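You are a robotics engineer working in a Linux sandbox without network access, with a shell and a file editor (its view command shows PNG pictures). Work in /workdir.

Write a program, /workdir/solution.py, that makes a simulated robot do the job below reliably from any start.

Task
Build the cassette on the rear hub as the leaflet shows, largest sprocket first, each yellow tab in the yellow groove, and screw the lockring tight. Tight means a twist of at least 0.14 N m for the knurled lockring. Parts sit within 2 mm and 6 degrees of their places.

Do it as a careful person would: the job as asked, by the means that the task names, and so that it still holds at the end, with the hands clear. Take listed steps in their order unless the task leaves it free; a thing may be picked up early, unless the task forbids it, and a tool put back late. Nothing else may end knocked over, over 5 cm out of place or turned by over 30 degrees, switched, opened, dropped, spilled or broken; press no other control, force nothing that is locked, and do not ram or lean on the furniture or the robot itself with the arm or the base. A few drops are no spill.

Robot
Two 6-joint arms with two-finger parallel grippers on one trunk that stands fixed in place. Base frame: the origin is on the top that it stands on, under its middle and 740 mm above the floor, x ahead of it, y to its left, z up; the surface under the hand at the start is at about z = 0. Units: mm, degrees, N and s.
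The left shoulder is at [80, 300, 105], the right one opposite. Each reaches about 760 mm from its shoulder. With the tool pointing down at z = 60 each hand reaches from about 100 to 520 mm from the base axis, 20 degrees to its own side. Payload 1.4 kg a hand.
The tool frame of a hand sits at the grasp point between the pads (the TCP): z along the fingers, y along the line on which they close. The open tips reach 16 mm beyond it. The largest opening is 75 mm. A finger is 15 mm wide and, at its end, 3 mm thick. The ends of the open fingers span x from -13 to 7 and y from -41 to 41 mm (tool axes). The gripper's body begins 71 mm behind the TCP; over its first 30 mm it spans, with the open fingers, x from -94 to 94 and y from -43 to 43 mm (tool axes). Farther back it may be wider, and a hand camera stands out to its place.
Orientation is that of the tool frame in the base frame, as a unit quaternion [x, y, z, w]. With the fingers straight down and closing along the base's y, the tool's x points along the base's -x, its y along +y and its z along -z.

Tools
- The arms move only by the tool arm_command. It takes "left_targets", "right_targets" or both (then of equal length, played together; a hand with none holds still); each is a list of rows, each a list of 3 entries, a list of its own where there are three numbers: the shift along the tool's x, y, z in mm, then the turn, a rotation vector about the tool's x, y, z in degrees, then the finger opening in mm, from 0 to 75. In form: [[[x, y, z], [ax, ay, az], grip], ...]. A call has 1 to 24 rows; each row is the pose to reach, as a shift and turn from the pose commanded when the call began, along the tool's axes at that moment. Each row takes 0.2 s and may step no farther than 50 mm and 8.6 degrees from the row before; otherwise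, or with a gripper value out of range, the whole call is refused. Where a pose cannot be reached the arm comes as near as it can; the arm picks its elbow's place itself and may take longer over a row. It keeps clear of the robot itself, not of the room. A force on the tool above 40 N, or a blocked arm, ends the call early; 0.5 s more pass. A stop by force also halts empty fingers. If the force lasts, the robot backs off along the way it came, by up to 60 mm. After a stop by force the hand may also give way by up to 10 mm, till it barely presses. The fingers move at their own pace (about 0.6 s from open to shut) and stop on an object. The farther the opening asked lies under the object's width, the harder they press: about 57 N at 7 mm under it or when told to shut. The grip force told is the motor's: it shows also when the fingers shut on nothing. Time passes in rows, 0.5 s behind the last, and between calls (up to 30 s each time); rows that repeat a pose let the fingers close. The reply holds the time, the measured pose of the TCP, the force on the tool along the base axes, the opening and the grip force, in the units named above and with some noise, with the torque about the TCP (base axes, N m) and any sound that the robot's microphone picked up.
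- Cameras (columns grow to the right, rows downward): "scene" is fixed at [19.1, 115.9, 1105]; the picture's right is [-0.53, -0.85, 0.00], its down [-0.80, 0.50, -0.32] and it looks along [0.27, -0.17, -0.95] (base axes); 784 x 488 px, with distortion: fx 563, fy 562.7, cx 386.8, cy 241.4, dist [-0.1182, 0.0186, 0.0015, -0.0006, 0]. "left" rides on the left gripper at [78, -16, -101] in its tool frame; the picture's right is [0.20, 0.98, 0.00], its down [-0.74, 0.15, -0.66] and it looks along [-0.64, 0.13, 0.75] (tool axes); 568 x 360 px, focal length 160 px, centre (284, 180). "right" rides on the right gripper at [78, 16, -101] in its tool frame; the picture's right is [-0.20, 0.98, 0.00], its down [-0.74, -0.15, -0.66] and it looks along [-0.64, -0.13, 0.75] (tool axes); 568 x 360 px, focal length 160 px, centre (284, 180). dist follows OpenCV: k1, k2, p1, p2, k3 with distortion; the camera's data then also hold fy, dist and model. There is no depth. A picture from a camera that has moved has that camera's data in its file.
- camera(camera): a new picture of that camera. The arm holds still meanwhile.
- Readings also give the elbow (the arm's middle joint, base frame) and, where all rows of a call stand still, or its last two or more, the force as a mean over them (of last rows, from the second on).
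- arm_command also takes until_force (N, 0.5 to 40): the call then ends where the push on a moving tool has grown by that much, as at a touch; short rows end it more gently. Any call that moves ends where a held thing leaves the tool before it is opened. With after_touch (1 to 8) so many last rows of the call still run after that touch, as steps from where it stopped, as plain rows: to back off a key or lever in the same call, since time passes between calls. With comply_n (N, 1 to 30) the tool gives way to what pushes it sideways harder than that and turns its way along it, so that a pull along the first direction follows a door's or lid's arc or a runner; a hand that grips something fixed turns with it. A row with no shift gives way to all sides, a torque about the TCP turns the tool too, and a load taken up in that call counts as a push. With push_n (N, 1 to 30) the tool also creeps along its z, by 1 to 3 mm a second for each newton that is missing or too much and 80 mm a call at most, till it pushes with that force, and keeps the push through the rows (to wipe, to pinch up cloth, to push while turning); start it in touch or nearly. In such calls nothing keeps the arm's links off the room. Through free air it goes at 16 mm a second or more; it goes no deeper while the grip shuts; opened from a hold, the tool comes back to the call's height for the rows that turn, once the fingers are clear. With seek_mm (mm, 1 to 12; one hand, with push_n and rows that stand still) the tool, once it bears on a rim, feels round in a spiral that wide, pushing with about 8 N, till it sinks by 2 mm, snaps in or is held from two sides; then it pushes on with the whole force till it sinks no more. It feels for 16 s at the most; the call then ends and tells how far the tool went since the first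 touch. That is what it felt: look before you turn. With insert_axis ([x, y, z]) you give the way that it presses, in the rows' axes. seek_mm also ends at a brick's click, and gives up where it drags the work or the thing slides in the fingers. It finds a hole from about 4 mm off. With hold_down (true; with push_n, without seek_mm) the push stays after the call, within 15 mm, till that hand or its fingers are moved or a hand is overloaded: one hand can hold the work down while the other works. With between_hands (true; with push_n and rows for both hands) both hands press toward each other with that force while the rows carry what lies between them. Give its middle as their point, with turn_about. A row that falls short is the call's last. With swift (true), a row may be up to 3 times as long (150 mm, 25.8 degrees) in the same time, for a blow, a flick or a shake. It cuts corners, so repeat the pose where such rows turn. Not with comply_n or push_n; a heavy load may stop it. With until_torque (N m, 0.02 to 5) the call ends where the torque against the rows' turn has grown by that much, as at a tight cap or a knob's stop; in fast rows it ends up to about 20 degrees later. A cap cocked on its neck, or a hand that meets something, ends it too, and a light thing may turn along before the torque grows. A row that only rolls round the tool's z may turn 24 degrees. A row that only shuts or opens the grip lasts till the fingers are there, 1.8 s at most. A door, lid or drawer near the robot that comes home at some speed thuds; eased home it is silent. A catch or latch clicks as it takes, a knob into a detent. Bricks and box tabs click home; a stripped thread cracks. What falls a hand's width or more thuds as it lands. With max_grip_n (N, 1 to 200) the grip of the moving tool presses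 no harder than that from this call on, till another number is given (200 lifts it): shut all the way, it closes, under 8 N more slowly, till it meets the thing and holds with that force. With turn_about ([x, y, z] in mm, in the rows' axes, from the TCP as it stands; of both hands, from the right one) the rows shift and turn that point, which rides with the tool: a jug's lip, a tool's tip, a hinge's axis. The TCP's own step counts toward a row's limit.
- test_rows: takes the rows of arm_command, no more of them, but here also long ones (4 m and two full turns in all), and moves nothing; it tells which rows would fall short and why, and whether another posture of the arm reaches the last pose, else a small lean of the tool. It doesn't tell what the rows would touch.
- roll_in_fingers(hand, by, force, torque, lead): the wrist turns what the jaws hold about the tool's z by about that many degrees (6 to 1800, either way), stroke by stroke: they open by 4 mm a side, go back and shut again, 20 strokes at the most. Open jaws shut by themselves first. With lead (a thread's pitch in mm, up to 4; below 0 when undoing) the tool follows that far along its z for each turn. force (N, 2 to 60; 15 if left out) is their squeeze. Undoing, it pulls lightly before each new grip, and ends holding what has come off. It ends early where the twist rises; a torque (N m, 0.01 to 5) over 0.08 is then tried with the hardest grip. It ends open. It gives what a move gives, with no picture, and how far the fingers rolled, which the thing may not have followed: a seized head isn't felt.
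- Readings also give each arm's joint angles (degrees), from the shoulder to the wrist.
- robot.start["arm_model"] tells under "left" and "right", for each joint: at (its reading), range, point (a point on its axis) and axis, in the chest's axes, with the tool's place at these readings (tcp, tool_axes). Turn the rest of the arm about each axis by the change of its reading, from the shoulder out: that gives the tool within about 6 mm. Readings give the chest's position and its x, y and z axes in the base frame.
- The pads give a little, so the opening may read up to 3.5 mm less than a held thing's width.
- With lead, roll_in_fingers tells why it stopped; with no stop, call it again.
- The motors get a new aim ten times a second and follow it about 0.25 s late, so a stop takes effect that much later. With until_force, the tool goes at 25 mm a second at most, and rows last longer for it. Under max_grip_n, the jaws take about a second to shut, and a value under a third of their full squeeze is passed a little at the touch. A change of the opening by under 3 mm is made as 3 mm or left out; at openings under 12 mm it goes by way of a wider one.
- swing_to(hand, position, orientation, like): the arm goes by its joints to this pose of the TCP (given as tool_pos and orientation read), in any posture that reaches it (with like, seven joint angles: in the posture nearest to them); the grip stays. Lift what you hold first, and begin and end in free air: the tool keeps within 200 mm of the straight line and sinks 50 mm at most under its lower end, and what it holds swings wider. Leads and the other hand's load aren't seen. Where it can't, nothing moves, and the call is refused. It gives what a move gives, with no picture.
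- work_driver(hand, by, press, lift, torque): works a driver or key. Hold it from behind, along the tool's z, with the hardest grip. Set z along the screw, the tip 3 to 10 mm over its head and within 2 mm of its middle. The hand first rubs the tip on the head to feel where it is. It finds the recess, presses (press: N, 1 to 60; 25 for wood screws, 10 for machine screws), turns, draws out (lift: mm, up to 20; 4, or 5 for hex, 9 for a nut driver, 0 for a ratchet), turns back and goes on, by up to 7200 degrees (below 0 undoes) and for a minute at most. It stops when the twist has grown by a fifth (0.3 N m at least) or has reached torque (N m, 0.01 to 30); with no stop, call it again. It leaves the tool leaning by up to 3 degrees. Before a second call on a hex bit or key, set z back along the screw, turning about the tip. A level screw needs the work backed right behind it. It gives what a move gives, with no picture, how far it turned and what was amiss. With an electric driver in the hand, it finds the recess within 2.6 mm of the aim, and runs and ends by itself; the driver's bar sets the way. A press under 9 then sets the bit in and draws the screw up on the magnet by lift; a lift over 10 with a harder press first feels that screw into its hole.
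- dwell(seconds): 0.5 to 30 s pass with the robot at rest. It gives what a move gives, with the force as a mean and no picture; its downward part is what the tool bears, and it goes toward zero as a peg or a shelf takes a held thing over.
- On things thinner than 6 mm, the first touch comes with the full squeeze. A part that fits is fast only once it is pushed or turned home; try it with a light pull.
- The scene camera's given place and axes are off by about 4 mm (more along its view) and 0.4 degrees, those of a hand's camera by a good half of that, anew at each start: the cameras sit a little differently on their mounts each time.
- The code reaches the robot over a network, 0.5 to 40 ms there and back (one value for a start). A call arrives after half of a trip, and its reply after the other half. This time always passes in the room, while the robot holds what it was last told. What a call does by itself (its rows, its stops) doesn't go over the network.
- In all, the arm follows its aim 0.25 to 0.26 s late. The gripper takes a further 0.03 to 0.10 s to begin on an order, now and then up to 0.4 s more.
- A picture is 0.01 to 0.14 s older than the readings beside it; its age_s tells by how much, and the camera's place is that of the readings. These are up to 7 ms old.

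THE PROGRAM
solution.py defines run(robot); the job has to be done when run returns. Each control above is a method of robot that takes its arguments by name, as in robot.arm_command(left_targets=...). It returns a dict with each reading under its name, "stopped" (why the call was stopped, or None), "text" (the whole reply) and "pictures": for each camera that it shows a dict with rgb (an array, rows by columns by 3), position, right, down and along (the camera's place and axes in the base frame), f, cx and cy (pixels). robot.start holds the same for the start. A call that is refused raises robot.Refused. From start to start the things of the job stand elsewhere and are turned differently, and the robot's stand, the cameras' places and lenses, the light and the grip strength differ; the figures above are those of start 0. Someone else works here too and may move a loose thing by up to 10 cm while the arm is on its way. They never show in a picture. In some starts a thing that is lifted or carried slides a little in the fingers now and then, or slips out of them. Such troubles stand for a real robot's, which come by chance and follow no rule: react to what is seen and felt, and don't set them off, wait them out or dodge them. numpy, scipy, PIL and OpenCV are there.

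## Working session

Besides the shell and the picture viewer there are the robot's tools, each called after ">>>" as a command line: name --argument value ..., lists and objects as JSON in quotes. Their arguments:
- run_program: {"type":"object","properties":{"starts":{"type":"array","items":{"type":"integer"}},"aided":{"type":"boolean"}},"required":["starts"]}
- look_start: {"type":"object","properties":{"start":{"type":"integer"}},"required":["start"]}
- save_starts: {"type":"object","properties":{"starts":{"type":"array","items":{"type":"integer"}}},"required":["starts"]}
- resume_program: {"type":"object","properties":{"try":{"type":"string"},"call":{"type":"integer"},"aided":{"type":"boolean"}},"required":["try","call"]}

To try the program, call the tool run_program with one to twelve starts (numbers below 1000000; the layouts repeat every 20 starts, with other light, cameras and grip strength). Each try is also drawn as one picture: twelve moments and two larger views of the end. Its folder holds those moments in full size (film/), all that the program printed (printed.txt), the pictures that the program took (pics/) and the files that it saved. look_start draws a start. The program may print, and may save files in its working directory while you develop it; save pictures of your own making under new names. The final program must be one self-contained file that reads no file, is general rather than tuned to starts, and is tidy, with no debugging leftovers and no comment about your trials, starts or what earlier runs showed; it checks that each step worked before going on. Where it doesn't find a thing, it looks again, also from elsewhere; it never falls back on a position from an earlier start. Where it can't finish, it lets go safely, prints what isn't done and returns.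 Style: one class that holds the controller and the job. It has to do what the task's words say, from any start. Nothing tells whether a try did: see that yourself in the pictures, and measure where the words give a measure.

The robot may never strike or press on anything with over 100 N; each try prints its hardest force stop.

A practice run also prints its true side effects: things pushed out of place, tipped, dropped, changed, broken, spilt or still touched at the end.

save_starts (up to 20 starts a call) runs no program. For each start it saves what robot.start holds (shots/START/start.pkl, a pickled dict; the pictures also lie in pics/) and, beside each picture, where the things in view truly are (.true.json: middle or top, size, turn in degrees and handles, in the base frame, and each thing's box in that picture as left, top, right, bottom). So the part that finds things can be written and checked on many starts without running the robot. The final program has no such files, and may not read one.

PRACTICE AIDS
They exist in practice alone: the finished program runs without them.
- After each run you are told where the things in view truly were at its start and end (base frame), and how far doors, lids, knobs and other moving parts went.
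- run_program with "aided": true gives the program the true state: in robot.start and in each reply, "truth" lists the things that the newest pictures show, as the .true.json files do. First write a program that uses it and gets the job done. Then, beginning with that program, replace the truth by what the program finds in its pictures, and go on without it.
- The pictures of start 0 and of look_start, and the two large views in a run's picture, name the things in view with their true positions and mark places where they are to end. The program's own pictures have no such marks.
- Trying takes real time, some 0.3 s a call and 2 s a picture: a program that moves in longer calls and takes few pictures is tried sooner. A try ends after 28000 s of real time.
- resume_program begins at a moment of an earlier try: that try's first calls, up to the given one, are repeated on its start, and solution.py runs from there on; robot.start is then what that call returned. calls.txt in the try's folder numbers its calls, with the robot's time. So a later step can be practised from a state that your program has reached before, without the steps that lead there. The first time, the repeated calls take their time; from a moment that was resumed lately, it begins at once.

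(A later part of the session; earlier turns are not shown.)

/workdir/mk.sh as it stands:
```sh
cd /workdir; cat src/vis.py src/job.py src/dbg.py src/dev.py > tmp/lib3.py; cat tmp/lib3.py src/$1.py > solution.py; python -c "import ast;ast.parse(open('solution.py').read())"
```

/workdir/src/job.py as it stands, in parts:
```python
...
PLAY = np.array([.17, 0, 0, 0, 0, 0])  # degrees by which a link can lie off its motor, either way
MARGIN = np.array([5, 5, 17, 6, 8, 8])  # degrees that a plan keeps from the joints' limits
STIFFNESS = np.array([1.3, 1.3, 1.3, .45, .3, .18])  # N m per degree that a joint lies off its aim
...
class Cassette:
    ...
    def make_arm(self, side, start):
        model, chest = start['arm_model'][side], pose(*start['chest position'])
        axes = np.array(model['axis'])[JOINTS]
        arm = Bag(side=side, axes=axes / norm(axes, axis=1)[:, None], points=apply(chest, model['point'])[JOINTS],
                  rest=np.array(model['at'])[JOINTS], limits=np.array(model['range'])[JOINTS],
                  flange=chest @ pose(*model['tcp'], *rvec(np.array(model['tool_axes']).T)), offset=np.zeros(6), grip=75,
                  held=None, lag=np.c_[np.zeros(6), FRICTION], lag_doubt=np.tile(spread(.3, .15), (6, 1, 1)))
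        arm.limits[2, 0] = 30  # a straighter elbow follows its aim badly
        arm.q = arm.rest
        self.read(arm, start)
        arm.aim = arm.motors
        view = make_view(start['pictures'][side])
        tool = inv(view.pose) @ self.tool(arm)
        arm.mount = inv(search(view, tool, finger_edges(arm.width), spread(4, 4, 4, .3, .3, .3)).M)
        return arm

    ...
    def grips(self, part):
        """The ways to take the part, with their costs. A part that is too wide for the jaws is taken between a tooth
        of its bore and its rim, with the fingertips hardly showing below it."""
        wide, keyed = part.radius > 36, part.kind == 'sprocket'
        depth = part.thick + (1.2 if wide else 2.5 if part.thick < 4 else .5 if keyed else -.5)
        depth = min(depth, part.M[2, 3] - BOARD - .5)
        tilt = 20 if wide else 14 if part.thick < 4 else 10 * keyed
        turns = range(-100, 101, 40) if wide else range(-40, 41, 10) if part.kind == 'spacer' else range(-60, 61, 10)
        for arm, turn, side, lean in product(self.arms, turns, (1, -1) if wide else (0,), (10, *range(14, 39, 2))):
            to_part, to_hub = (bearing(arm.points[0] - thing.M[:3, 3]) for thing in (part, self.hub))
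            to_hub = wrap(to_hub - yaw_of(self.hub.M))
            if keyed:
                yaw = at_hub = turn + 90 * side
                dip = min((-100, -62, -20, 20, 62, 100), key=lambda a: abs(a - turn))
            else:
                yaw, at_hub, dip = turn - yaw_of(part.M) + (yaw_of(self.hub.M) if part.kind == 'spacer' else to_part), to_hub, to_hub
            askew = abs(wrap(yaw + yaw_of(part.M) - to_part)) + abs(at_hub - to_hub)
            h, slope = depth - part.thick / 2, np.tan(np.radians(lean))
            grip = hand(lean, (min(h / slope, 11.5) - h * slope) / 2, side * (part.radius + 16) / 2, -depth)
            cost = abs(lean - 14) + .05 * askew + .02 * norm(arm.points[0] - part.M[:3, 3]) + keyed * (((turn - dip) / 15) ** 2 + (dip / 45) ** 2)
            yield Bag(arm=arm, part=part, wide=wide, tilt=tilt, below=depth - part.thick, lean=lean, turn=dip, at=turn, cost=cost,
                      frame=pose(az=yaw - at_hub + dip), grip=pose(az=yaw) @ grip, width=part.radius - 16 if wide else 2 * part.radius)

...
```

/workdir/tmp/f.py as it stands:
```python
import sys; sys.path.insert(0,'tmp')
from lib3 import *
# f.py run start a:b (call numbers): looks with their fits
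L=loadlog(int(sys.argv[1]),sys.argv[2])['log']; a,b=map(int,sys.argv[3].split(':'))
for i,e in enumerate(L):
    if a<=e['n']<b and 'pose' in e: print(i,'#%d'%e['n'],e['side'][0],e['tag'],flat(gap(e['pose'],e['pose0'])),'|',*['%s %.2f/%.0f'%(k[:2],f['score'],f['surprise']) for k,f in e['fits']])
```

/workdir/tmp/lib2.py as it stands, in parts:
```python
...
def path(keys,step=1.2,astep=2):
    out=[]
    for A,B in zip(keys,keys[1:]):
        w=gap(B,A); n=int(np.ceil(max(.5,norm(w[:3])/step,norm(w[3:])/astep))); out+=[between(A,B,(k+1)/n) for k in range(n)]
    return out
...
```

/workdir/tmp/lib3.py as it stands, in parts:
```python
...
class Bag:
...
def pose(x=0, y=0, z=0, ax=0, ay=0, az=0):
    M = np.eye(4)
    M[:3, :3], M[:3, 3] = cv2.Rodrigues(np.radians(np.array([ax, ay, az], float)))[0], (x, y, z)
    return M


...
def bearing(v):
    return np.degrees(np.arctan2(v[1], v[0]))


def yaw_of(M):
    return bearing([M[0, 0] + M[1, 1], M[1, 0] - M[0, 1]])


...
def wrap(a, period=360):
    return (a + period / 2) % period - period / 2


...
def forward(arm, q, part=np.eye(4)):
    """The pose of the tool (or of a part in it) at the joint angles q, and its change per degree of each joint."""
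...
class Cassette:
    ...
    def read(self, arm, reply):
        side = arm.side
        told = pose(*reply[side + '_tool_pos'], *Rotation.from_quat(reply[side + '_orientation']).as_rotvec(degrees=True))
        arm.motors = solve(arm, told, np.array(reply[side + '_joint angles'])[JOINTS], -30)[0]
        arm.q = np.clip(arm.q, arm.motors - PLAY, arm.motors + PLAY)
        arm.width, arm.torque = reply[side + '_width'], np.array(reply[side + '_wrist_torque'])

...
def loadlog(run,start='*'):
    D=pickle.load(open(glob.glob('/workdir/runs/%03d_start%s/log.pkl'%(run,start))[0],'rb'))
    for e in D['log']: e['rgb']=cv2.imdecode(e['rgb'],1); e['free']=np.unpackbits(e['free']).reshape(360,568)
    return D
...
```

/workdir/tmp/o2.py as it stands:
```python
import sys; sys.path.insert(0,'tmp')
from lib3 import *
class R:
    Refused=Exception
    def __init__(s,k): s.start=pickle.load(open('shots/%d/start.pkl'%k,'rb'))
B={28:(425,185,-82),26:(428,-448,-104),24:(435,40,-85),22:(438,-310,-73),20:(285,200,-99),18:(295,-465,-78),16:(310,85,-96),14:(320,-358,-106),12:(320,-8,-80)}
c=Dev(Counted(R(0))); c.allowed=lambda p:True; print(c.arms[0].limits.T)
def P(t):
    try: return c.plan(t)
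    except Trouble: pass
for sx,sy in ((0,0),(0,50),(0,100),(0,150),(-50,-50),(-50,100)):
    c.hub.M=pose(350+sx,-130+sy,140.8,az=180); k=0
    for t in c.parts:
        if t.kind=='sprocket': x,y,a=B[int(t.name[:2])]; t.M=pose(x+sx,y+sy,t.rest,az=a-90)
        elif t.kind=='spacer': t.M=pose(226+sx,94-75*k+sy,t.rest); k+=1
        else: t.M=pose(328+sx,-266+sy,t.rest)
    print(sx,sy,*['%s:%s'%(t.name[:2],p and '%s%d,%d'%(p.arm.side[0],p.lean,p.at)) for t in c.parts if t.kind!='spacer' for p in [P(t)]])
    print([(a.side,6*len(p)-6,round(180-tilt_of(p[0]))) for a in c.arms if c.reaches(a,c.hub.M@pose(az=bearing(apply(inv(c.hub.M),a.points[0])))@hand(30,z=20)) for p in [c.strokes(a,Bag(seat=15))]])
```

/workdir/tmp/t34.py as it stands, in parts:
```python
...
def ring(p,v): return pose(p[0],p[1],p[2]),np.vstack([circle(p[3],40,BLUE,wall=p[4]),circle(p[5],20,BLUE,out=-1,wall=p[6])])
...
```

View /workdir/tmp/a.png

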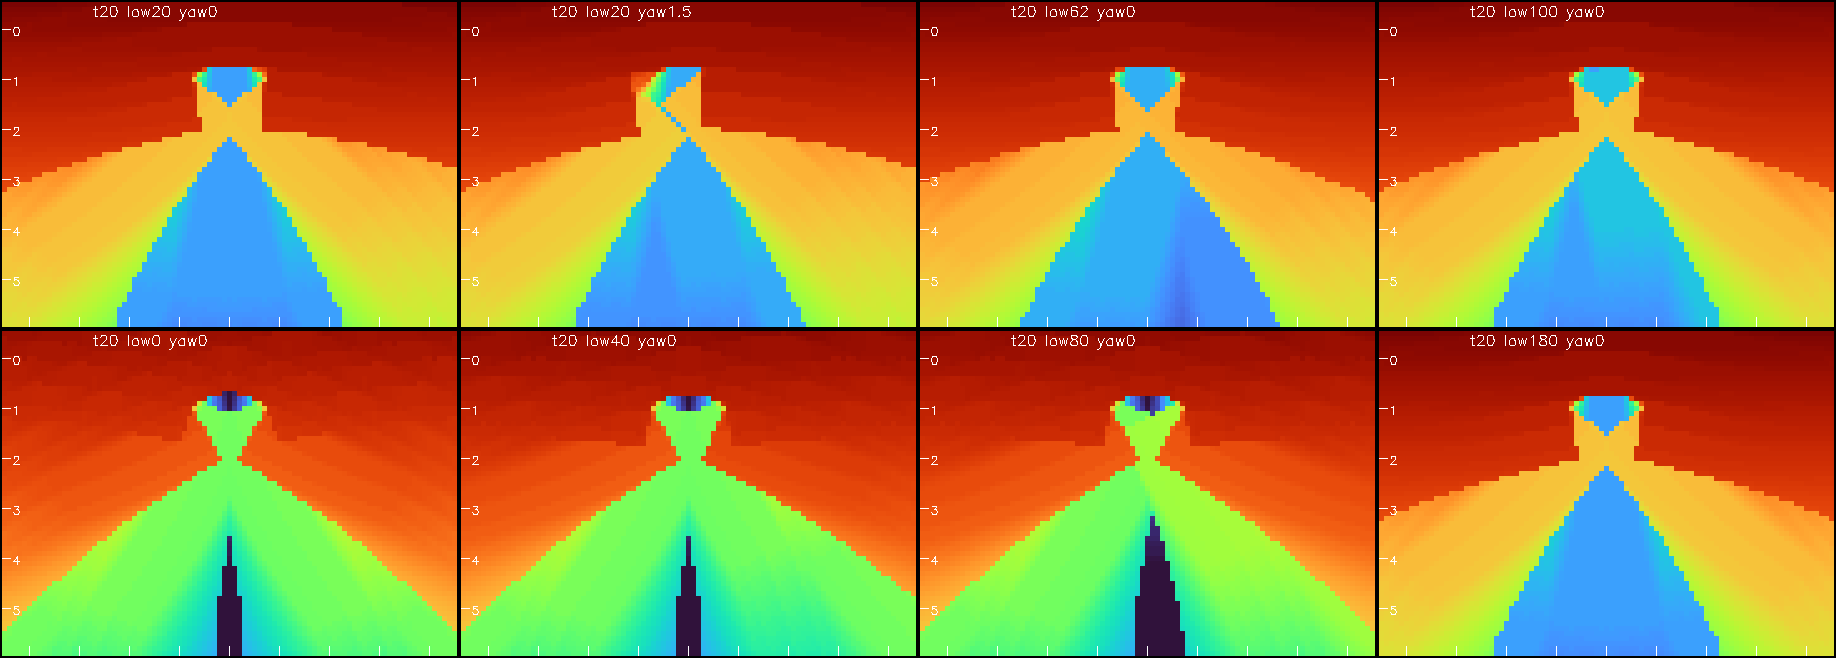

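```bash
cd /workdir && cat > tmp/h.py <<'E'
import sys,re; sys.path.insert(0,'tmp')
from lib3 import *
# h.py run starts [wide|od]: stages of each hook in the dip frame
for s in sys.argv[2].split(','):
    D=loadlog(int(sys.argv[1]),s); L=D['log']; A={x['side']:Bag(**x) for x in D['arms']}; Mv=D['moves']
    plans=[(int(a),b,c,int(d)) for a,b,c,d in re.findall(r'#(\d+) (\w\w) ([lr]\d+),(-?\d+)',open(glob.glob('runs/%03d_start%s/log.txt'%(int(sys.argv[1]),s))[0]).read())]
    for k in range(3,len(Mv)-3):
        if [len(m[3]) for m in Mv[k:k+3]]!=[4,10,7]: continue
        n,side=Mv[k][:2]; e=[e for e in L if e['n']<n][-1]; nx=[e for e in L if e['n']>n]
        if not e['held'] or not nx or not nx[0]['held']: continue
        p=[p for p in plans if p[0]<n][-1]; wide=p[1].isdigit() and int(p[1])>=18
        if wide!=(sys.argv[3]=='wide'): continue
        H=e['things'][0][1]; th=4.3 if e['held'][:2]=='12' else 2.5 if e['held']=='spacer' else 1.8
        dip=min((-100,-62,-20,20,62,100),key=lambda a:abs(a-p[3])) if p[1]!='sp' else wrap(bearing(A[side].points[0]-H[:3,3])-yaw_of(H))
        f=lambda q,e:(inv(e['things'][0][1]@pose(az=dip))@forward(A[side],q+e['offset'],e['hold']@pose(z=-th))[0])[:3,3]
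        print('%2s'%s,n,p[1],p[2],'%4d'%p[3],*['%4.1f %4.1f %4.1f |'%tuple(f(Mv[j][4],e)) for j in range(k-2,k+4)],'=> %4.1f %4.1f %4.1f'%tuple(f(nx[0]['q'],nx[0])))
E
python tmp/h.py 50 0,1,2,5,6,9,13,18 wide
```

```text
 0 53 28 l32   20  3.5  2.3  8.7 |  3.8  2.3  1.3 | -0.9 -0.2 -0.1 | -1.1 -0.6 -0.1 | -1.1 -0.4 -0.9 | -3.3 -0.3 -0.7 | => -0.7  0.4  0.0
 0 129 26 r14  -60  3.0  3.2  9.2 |  3.2  2.2  3.0 | -0.0  0.7  1.6 | -0.2  0.1  1.2 |  0.3  0.4 -0.5 | -2.0  0.2 -0.2 | => -0.2  0.1  1.0
 0 458 24 r16  -60  2.8  3.0  7.4 |  3.2  2.4  3.2 |  0.6  2.8  2.9 | -0.2  0.1 -0.1 | -0.4  0.2  0.4 | -1.5  0.3 -0.0 | =>  0.9  0.0  0.6
 0 469 24 r16  -60  4.3 -2.2  6.5 |  3.4 -2.5  3.5 |  0.2  0.2  2.0 | -0.2  0.4  0.7 | -0.0  0.3 -0.2 | -0.5  0.2 -0.1 | =>  1.7 -0.0  0.4
 0 481 24 r16  -60  3.6  3.2  9.4 |  3.5  2.6  3.0 |  0.7  2.2  2.3 |  0.1  0.3 -0.2 |  0.2  0.3  0.1 | -0.8  0.4 -0.3 | =>  1.2 -0.1  0.5
 0 492 24 r16  -60  2.8 -1.4  6.3 |  2.7 -1.4  5.4 |  0.2 -0.8  3.9 | -1.1  0.5  2.5 | -1.0  0.5  0.9 | -1.8  0.1 -0.3 | => -0.0  0.0  0.4
 0 567 22 r14  -60  4.0  2.5  7.2 |  4.1  1.9  2.5 |  0.6  0.5 -0.1 |  0.2  0.1 -0.7 |  0.4  0.3 -0.2 | -2.1  0.2 -0.0 | => -0.2 -0.0  0.8
 0 749 20 r20  -60  3.7  3.2  6.8 |  4.0  2.4  1.7 |  0.3  0.9  1.1 | -0.5  0.3 -1.0 |  0.3  0.8 -0.6 | -1.2  0.6 -1.6 | =>  1.2  0.0 -0.2
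 0 760 20 r20  -60  4.3 -2.3  8.0 |  3.7 -3.4  2.3 | -1.1  0.3  1.0 | -1.1  0.2 -0.7 | -1.3 -0.1 -0.9 | -2.0  0.2 -0.9 | =>  1.3 -0.0 -0.2
 0 771 20 r20  -60  4.5  3.2  8.3 |  4.7  2.7  1.8 |  0.2  1.0  0.1 | -0.2  0.3 -1.1 | -0.2  0.6 -1.1 | -1.1  0.3 -1.4 | =>  1.0 -0.1 -0.2
 1 62 28 l16   20  4.6  2.6  7.9 |  4.6  3.5  3.1 |  1.6  2.2  2.6 | -1.4 -2.5  1.7 | -1.3 -1.8  0.9 | -2.0 -2.1 -0.4 | => -0.7 -1.0  1.3
 1 128 26 r14  -20  4.0  2.3  8.9 |  3.8  1.3  4.7 |  0.6  0.8  2.0 | -0.5  0.5  0.9 | -0.7  0.9  1.2 | -1.0  0.9 -0.7 | => -0.4  0.3  0.5
 1 197 24 l16   20  4.1  2.7  6.3 |  4.1  3.1  3.8 | -0.1 -0.6  0.6 |  0.1 -1.1 -0.6 |  0.2 -0.8 -1.2 | -2.0 -1.1 -1.4 | =>  0.1 -0.4  0.5
 1 259 22 r14  -20  2.8  2.9  7.7 |  2.5  1.8  1.6 | -0.4  1.6  0.9 |  0.2  0.8 -0.3 | -0.4  1.4 -0.1 | -2.4  1.7 -0.5 | =>  3.4 -8.1  7.7
 1 288 22 r14  -20  3.3 -7.2 10.1 |  3.6 -8.4  8.0 |  1.4 -7.6  7.7 |  1.5 -6.7  7.2 |  1.4 -7.0  7.1 |  0.6 -5.9  5.6 | =>  1.9 -7.7  9.4
 1 317 22 r14  -20  3.0 -5.1 12.2 |  2.8 -6.5 11.5 | -0.1 -6.2  9.2 |  0.6 -1.3  6.1 | -0.4 -2.3  6.7 | -1.3  6.2  7.2 | =>  1.2  1.5 10.1
 2 68 28 l14   20  3.7  2.9  6.7 |  3.6  3.7  2.9 |  0.5  1.5  2.2 | -0.1 -0.9  1.8 | -1.0 -0.5  1.1 | -1.6 -0.8 -0.6 | => -0.4 -0.2  0.8
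 2 176 26 r14  -20  4.0  2.9  6.9 |  3.9  2.4  2.1 |  0.4  1.1  0.1 |  0.3  1.0 -0.7 |  0.3  1.0  0.2 | -1.9  1.2 -1.3 | => -0.6  0.3  0.9
 2 251 24 l14   20  5.3  3.0  8.1 |  4.9  3.7  1.8 |  0.0 -0.0  1.6 | -0.9 -1.0  1.2 | -1.0 -0.2 -0.0 | -1.5 -0.4 -1.2 | => -0.1  0.1  0.6
 2 316 22 r14  -20  2.5  2.5  7.6 |  2.9  1.8  3.8 |  0.3  1.4  1.1 |  0.1  0.5  0.8 | -0.1  1.1  1.6 | -1.9  0.7 -1.2 | => -0.2  0.4  1.3
 2 387 20 l14  -60  2.8  1.5  6.7 |  2.1  0.7  3.9 | -0.5  3.6  4.5 | -4.9 -1.7  5.6 | -5.1  0.7  6.2 | -5.5  1.2  1.0 | => -6.1  1.2  2.2
 2 397 20 l14  -60  3.3 -3.1  7.9 |  2.7 -3.2  1.6 |  1.4 -1.6  0.7 |  1.0  0.4 -0.8 |  1.0 -0.6 -1.2 | -0.2  0.4 -0.3 | => -0.1 -0.4  0.4
 2 466 18 r14  -20  2.8  2.3  7.3 |  2.7  1.9  1.2 | -0.3  2.0  0.5 | -0.6  1.6 -0.9 | -0.3  1.6 -0.5 | -2.2  1.9 -1.7 | =>  0.6  0.1  0.5
 5 55 28 l24   20  2.4  2.3  6.3 |  2.7  3.2  2.6 | -0.8  1.5  2.5 | -1.8 -1.6  1.9 | -2.6 -1.1  0.2 | -3.2 -1.0 -2.0 | => -0.4  0.1 -0.3
 5 142 26 r14  -60  2.0  2.4  7.4 |  2.2  1.7  4.2 | -1.3  0.4  0.7 | -1.5 -0.2 -0.9 | -0.9  0.2 -0.2 | -3.0  0.6 -0.2 | => -0.0  0.1  0.8
 6 71 28 l24   20  4.3  2.1  7.5 |  4.6  3.1  0.7 | -0.3 -0.2 -0.1 | -0.2 -0.6 -0.6 | -0.4 -0.4 -1.7 | -2.5 -0.9 -3.5 | => -0.5  0.0 -0.4
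 6 135 26 r14  -60  3.6  2.9  7.6 |  3.7  2.4  2.6 | -0.0  0.5  1.9 | -0.1 -0.1  0.2 | -0.1  0.0  0.3 | -1.0  0.4  0.2 | =>  0.9  0.1  0.6
 6 146 26 r14  -60  3.1 -1.5  8.1 |  2.5 -1.3  2.7 | -0.1 -0.1  0.5 | -0.1  0.1  0.3 |  0.0 -0.5 -0.4 | -2.1  0.1  0.0 | => -0.3  0.1  0.9
 9 62 28 l16   20  5.1  2.4  5.3 |  4.1  2.5  4.1 |  0.3 -0.8 -0.1 |  0.1 -1.4 -0.2 |  0.3 -1.1 -0.7 | -0.6 -0.7 -1.2 | =>  1.0 -0.3 -0.1
 9 73 28 l16   20  3.7 -2.6  7.9 |  3.8 -2.9  2.1 | -0.2 -2.1  0.3 | -0.0 -1.7  0.1 | -0.2 -1.9  0.3 | -1.0 -1.6 -0.3 | =>  0.5 -0.2 -0.1
 9 151 26 r14  -20  5.0  2.8  8.7 |  4.6  2.6  3.5 |  0.7  2.3  1.8 | -0.6  0.6  0.7 | -1.0  0.8  0.4 | -1.4  1.2 -1.8 | =>  0.1  0.0 -0.1
 9 246 24 l16   20  2.4  1.4  6.4 |  1.5  1.9  4.7 | -0.2  1.5  1.7 | -0.3 -0.6  1.1 | -0.5 -0.0  0.8 | -2.0 -0.5 -1.7 | =>  0.1 -0.2  0.0
13 112 28 r22  -60  4.8  3.8  9.0 |  4.5  2.3  3.7 |  0.6 -0.0  2.4 |  0.8 -0.6  0.5 |  0.8 -0.3  0.7 |  0.8 -0.3 -0.4 | =>  1.1 -0.6  0.2
13 127 28 r22  -60  3.5 -2.2  7.3 |  3.4 -2.6  3.1 |  0.3 -0.1  0.4 |  0.2  0.2  0.6 |  0.3 -0.1  0.4 |  0.2  0.4 -0.3 | =>  1.3 -0.1  0.2
13 139 28 r22  -60  3.8  3.6  7.4 |  3.6  2.5  3.0 |  0.5  0.5  2.4 |  0.8 -0.3  0.2 |  0.7  0.1  0.3 |  0.6  0.2  0.1 | =>  1.0 -0.1  0.3
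13 150 28 r22  -60  5.1 -1.7  8.3 |  4.1 -2.4  4.0 |  0.0  0.1  1.9 | -0.1 -0.1  0.5 | -0.0 -0.2  0.4 | -0.5  0.2  0.1 | =>  0.7 -0.0  0.3
18 52 28 l14   20  2.8  2.5  7.5 |  2.4  3.8  5.1 | -0.6  2.5  3.3 | -1.6 -1.3  3.6 | -2.2 -1.0  0.3 | -3.0 -1.4 -1.0 | => -0.4 -0.6  1.4
18 116 26 r14  -20  4.6  2.8  7.7 |  4.4  1.9  3.5 |  1.2  0.1  0.5 |  1.3 -0.2 -0.2 |  1.2 -0.1 -0.4 |  0.3  0.0 -0.8 | =>  1.4 -0.1 -0.0
18 128 26 r14  -20  3.5 -2.7  8.1 |  3.5 -3.3  3.5 |  1.3 -2.7  1.9 |  0.5 -0.1  1.5 |  0.5 -0.4  1.2 | -0.2 -0.8 -0.5 | =>  1.1 -1.4 -0.3
18 140 26 r14  -20  2.7  3.9  6.2 |  2.4  3.7  4.7 | -0.3  0.9  1.8 | -1.5  0.6  2.0 | -1.5  0.9  1.4 | -2.1  1.0 -0.2 | =>  0.1  0.1  0.3
18 205 24 l14   20  4.5  2.2  8.4 |  4.3  3.4  2.3 |  1.4  2.7  1.4 | -1.1 -0.8  0.7 | -1.1 -0.5 -0.1 | -1.8 -0.4 -1.3 | =>  0.1  0.3  0.6
18 283 22 r14  -20  4.4  2.2  8.0 |  4.3  0.9  3.8 |  0.8  0.5 -0.3 |  0.8  0.3 -0.5 |  0.8  0.4 -0.1 | -0.1  0.6 -0.8 | =>  1.5  0.1  0.2
18 299 22 r14  -20  4.2 -2.4  7.8 |  3.8 -3.3  3.1 |  1.3 -2.8  3.4 |  0.4  0.1  2.0 |  0.6 -0.0  1.3 | -0.1 -0.3 -0.8 | =>  1.2 -0.6  0.1
18 310 22 r14  -20  4.7  3.0  8.8 |  4.0  2.5  3.4 |  0.9  0.6  2.0 |  1.1  0.4  0.0 |  0.9  0.5  0.2 |  0.4  0.8 -0.1 | =>  1.6  0.2  0.2
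18 322 22 r14  -20  3.4 -2.4  8.4 |  2.4 -2.6  3.5 |  1.0 -2.3  3.7 |  0.3  0.1  1.3 |  0.5 -0.1  0.8 | -0.5 -0.5 -0.6 | =>  1.1 -0.9 -0.1
18 364 22 r14  -20  4.3  2.8  6.0 |  4.5  1.5  1.9 |  1.1  0.6  1.5 |  1.1  0.3 -0.5 |  1.1  0.5 -0.2 |  0.3  0.2 -1.0 | =>  1.5  0.0 -0.0
18 376 22 r14  -20  3.5 -2.1  7.4 |  3.3 -3.0  3.9 |  0.9 -2.5  4.1 | -0.0 -0.0  1.7 |  0.1 -0.2  1.3 | -0.5 -0.5 -0.2 | =>  1.2 -1.0 -0.1
18 389 22 r14  -20  5.3  2.2  8.4 |  5.3  1.8  2.7 |  0.7  0.5  0.5 |  0.8  0.3 -0.3 |  1.1  0.3 -0.1 |  0.4  0.4 -0.9 | =>  1.7 -0.1  0.1
18 401 22 r14  -20  4.3 -2.6  7.2 |  3.9 -2.6  3.3 |  1.0  0.2  0.1 |  0.7  0.5  0.1 |  0.6  0.2 -0.1 |  0.2  0.5 -0.6 | =>  1.7 -0.0  0.1
18 440 22 r14  -20  3.5  2.6  7.3 |  3.1  1.1  4.1 | -0.8  0.8  3.2 | -0.5 -0.0  1.2 | -1.0  0.3  1.4 | -1.5  0.4 -0.5 | => -0.0  0.1  0.2
18 501 20 l14   20  3.1  2.3  7.9 |  3.1  2.1  0.9 | -1.0 -0.9  1.4 | -1.7 -1.5  0.1 | -1.8 -1.0 -0.4 | -2.6 -1.3 -1.9 | => -0.1 -0.4  0.6
18 559 18 r14   60  3.4  2.1  8.4 |  2.6  2.2  1.6 |  1.6 -0.6  1.1 |  1.4 -1.4  1.2 |  1.4  0.2 -1.8 | -0.3 -0.7  0.2 | => -0.3  0.3  0.6
```

```bash
cd /workdir
sed -i "s/MARGIN = np.array(\[5, 5, 17, 6, 8, 8\])/MARGIN = np.array([5, 5, 11, 6, 8, 8])/; s/arm.limits\[2, 0\] = 30 /arm.limits[2, 0] = 45 /; s/(10, \*range(14, 39, 2))/(10, *range(14, 43, 2))/" src/job.py; sh mk.sh y2; python tmp/o2.py;  python tmp/ov3.py 50 5 47 2.5 130,0,440,260; cp tmp/a.png tmp/b.png; python tmp/ov3.py 50 18 160 4 190,60,380,220; python - <<'E'
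import cv2,numpy as np
a,b=cv2.imread('tmp/b.png'),cv2.imread('tmp/a.png'); cv2.imwrite('tmp/a.png',np.hstack([a[:640,:775],b[:640,:760]]))
E
```

```text
[[-148.  -88.   45.  -88.    2. -118.]
 [ 173.  118.  175.   88.  178.  118.]]
0 0 28:l36,20 26:r14,-60 24:r24,100 22:r14,-60 20:r28,-20 18:r14,-60 16:r14,30 14:r14,20 12:r14,20 lo:r14,0
[('right', 84, 14)]
0 50 28:l28,20 26:r14,-60 24:l28,20 22:r14,-60 20:l28,20 18:r14,-60 16:r18,30 14:r14,20 12:r14,20 lo:r14,0
[('left', 84, 34), ('right', 84, 14)]
0 100 28:l20,20 26:r14,-20 24:l20,20 22:r14,-20 20:l20,20 18:r14,60 16:l18,-30 14:r14,30 12:r14,20 lo:r14,-10
[('left', 84, 24), ('right', 84, 14)]
0 150 28:l14,20 26:r18,-20 24:l14,20 22:r18,-20 20:l14,-60 18:r18,-20 16:l14,-20 14:r16,30 12:l14,-20 lo:r18,-10
[('left', 84, 16), ('right', 84, 22)]
-50 -50 28:r24,-60 26:r14,-60 24:r14,-20 22:r14,60 20:r14,-20 18:r14,20 16:r14,30 14:r14,20 12:r14,20 lo:r14,0
[('right', 84, 14)]
-50 100 28:l14,20 26:r14,-20 24:l14,20 22:r14,-20 20:l14,20 18:r14,-20 16:l14,-20 14:r14,30 12:l14,-20 lo:r14,-10
[('left', 84, 16), ('right', 84, 14)]
```

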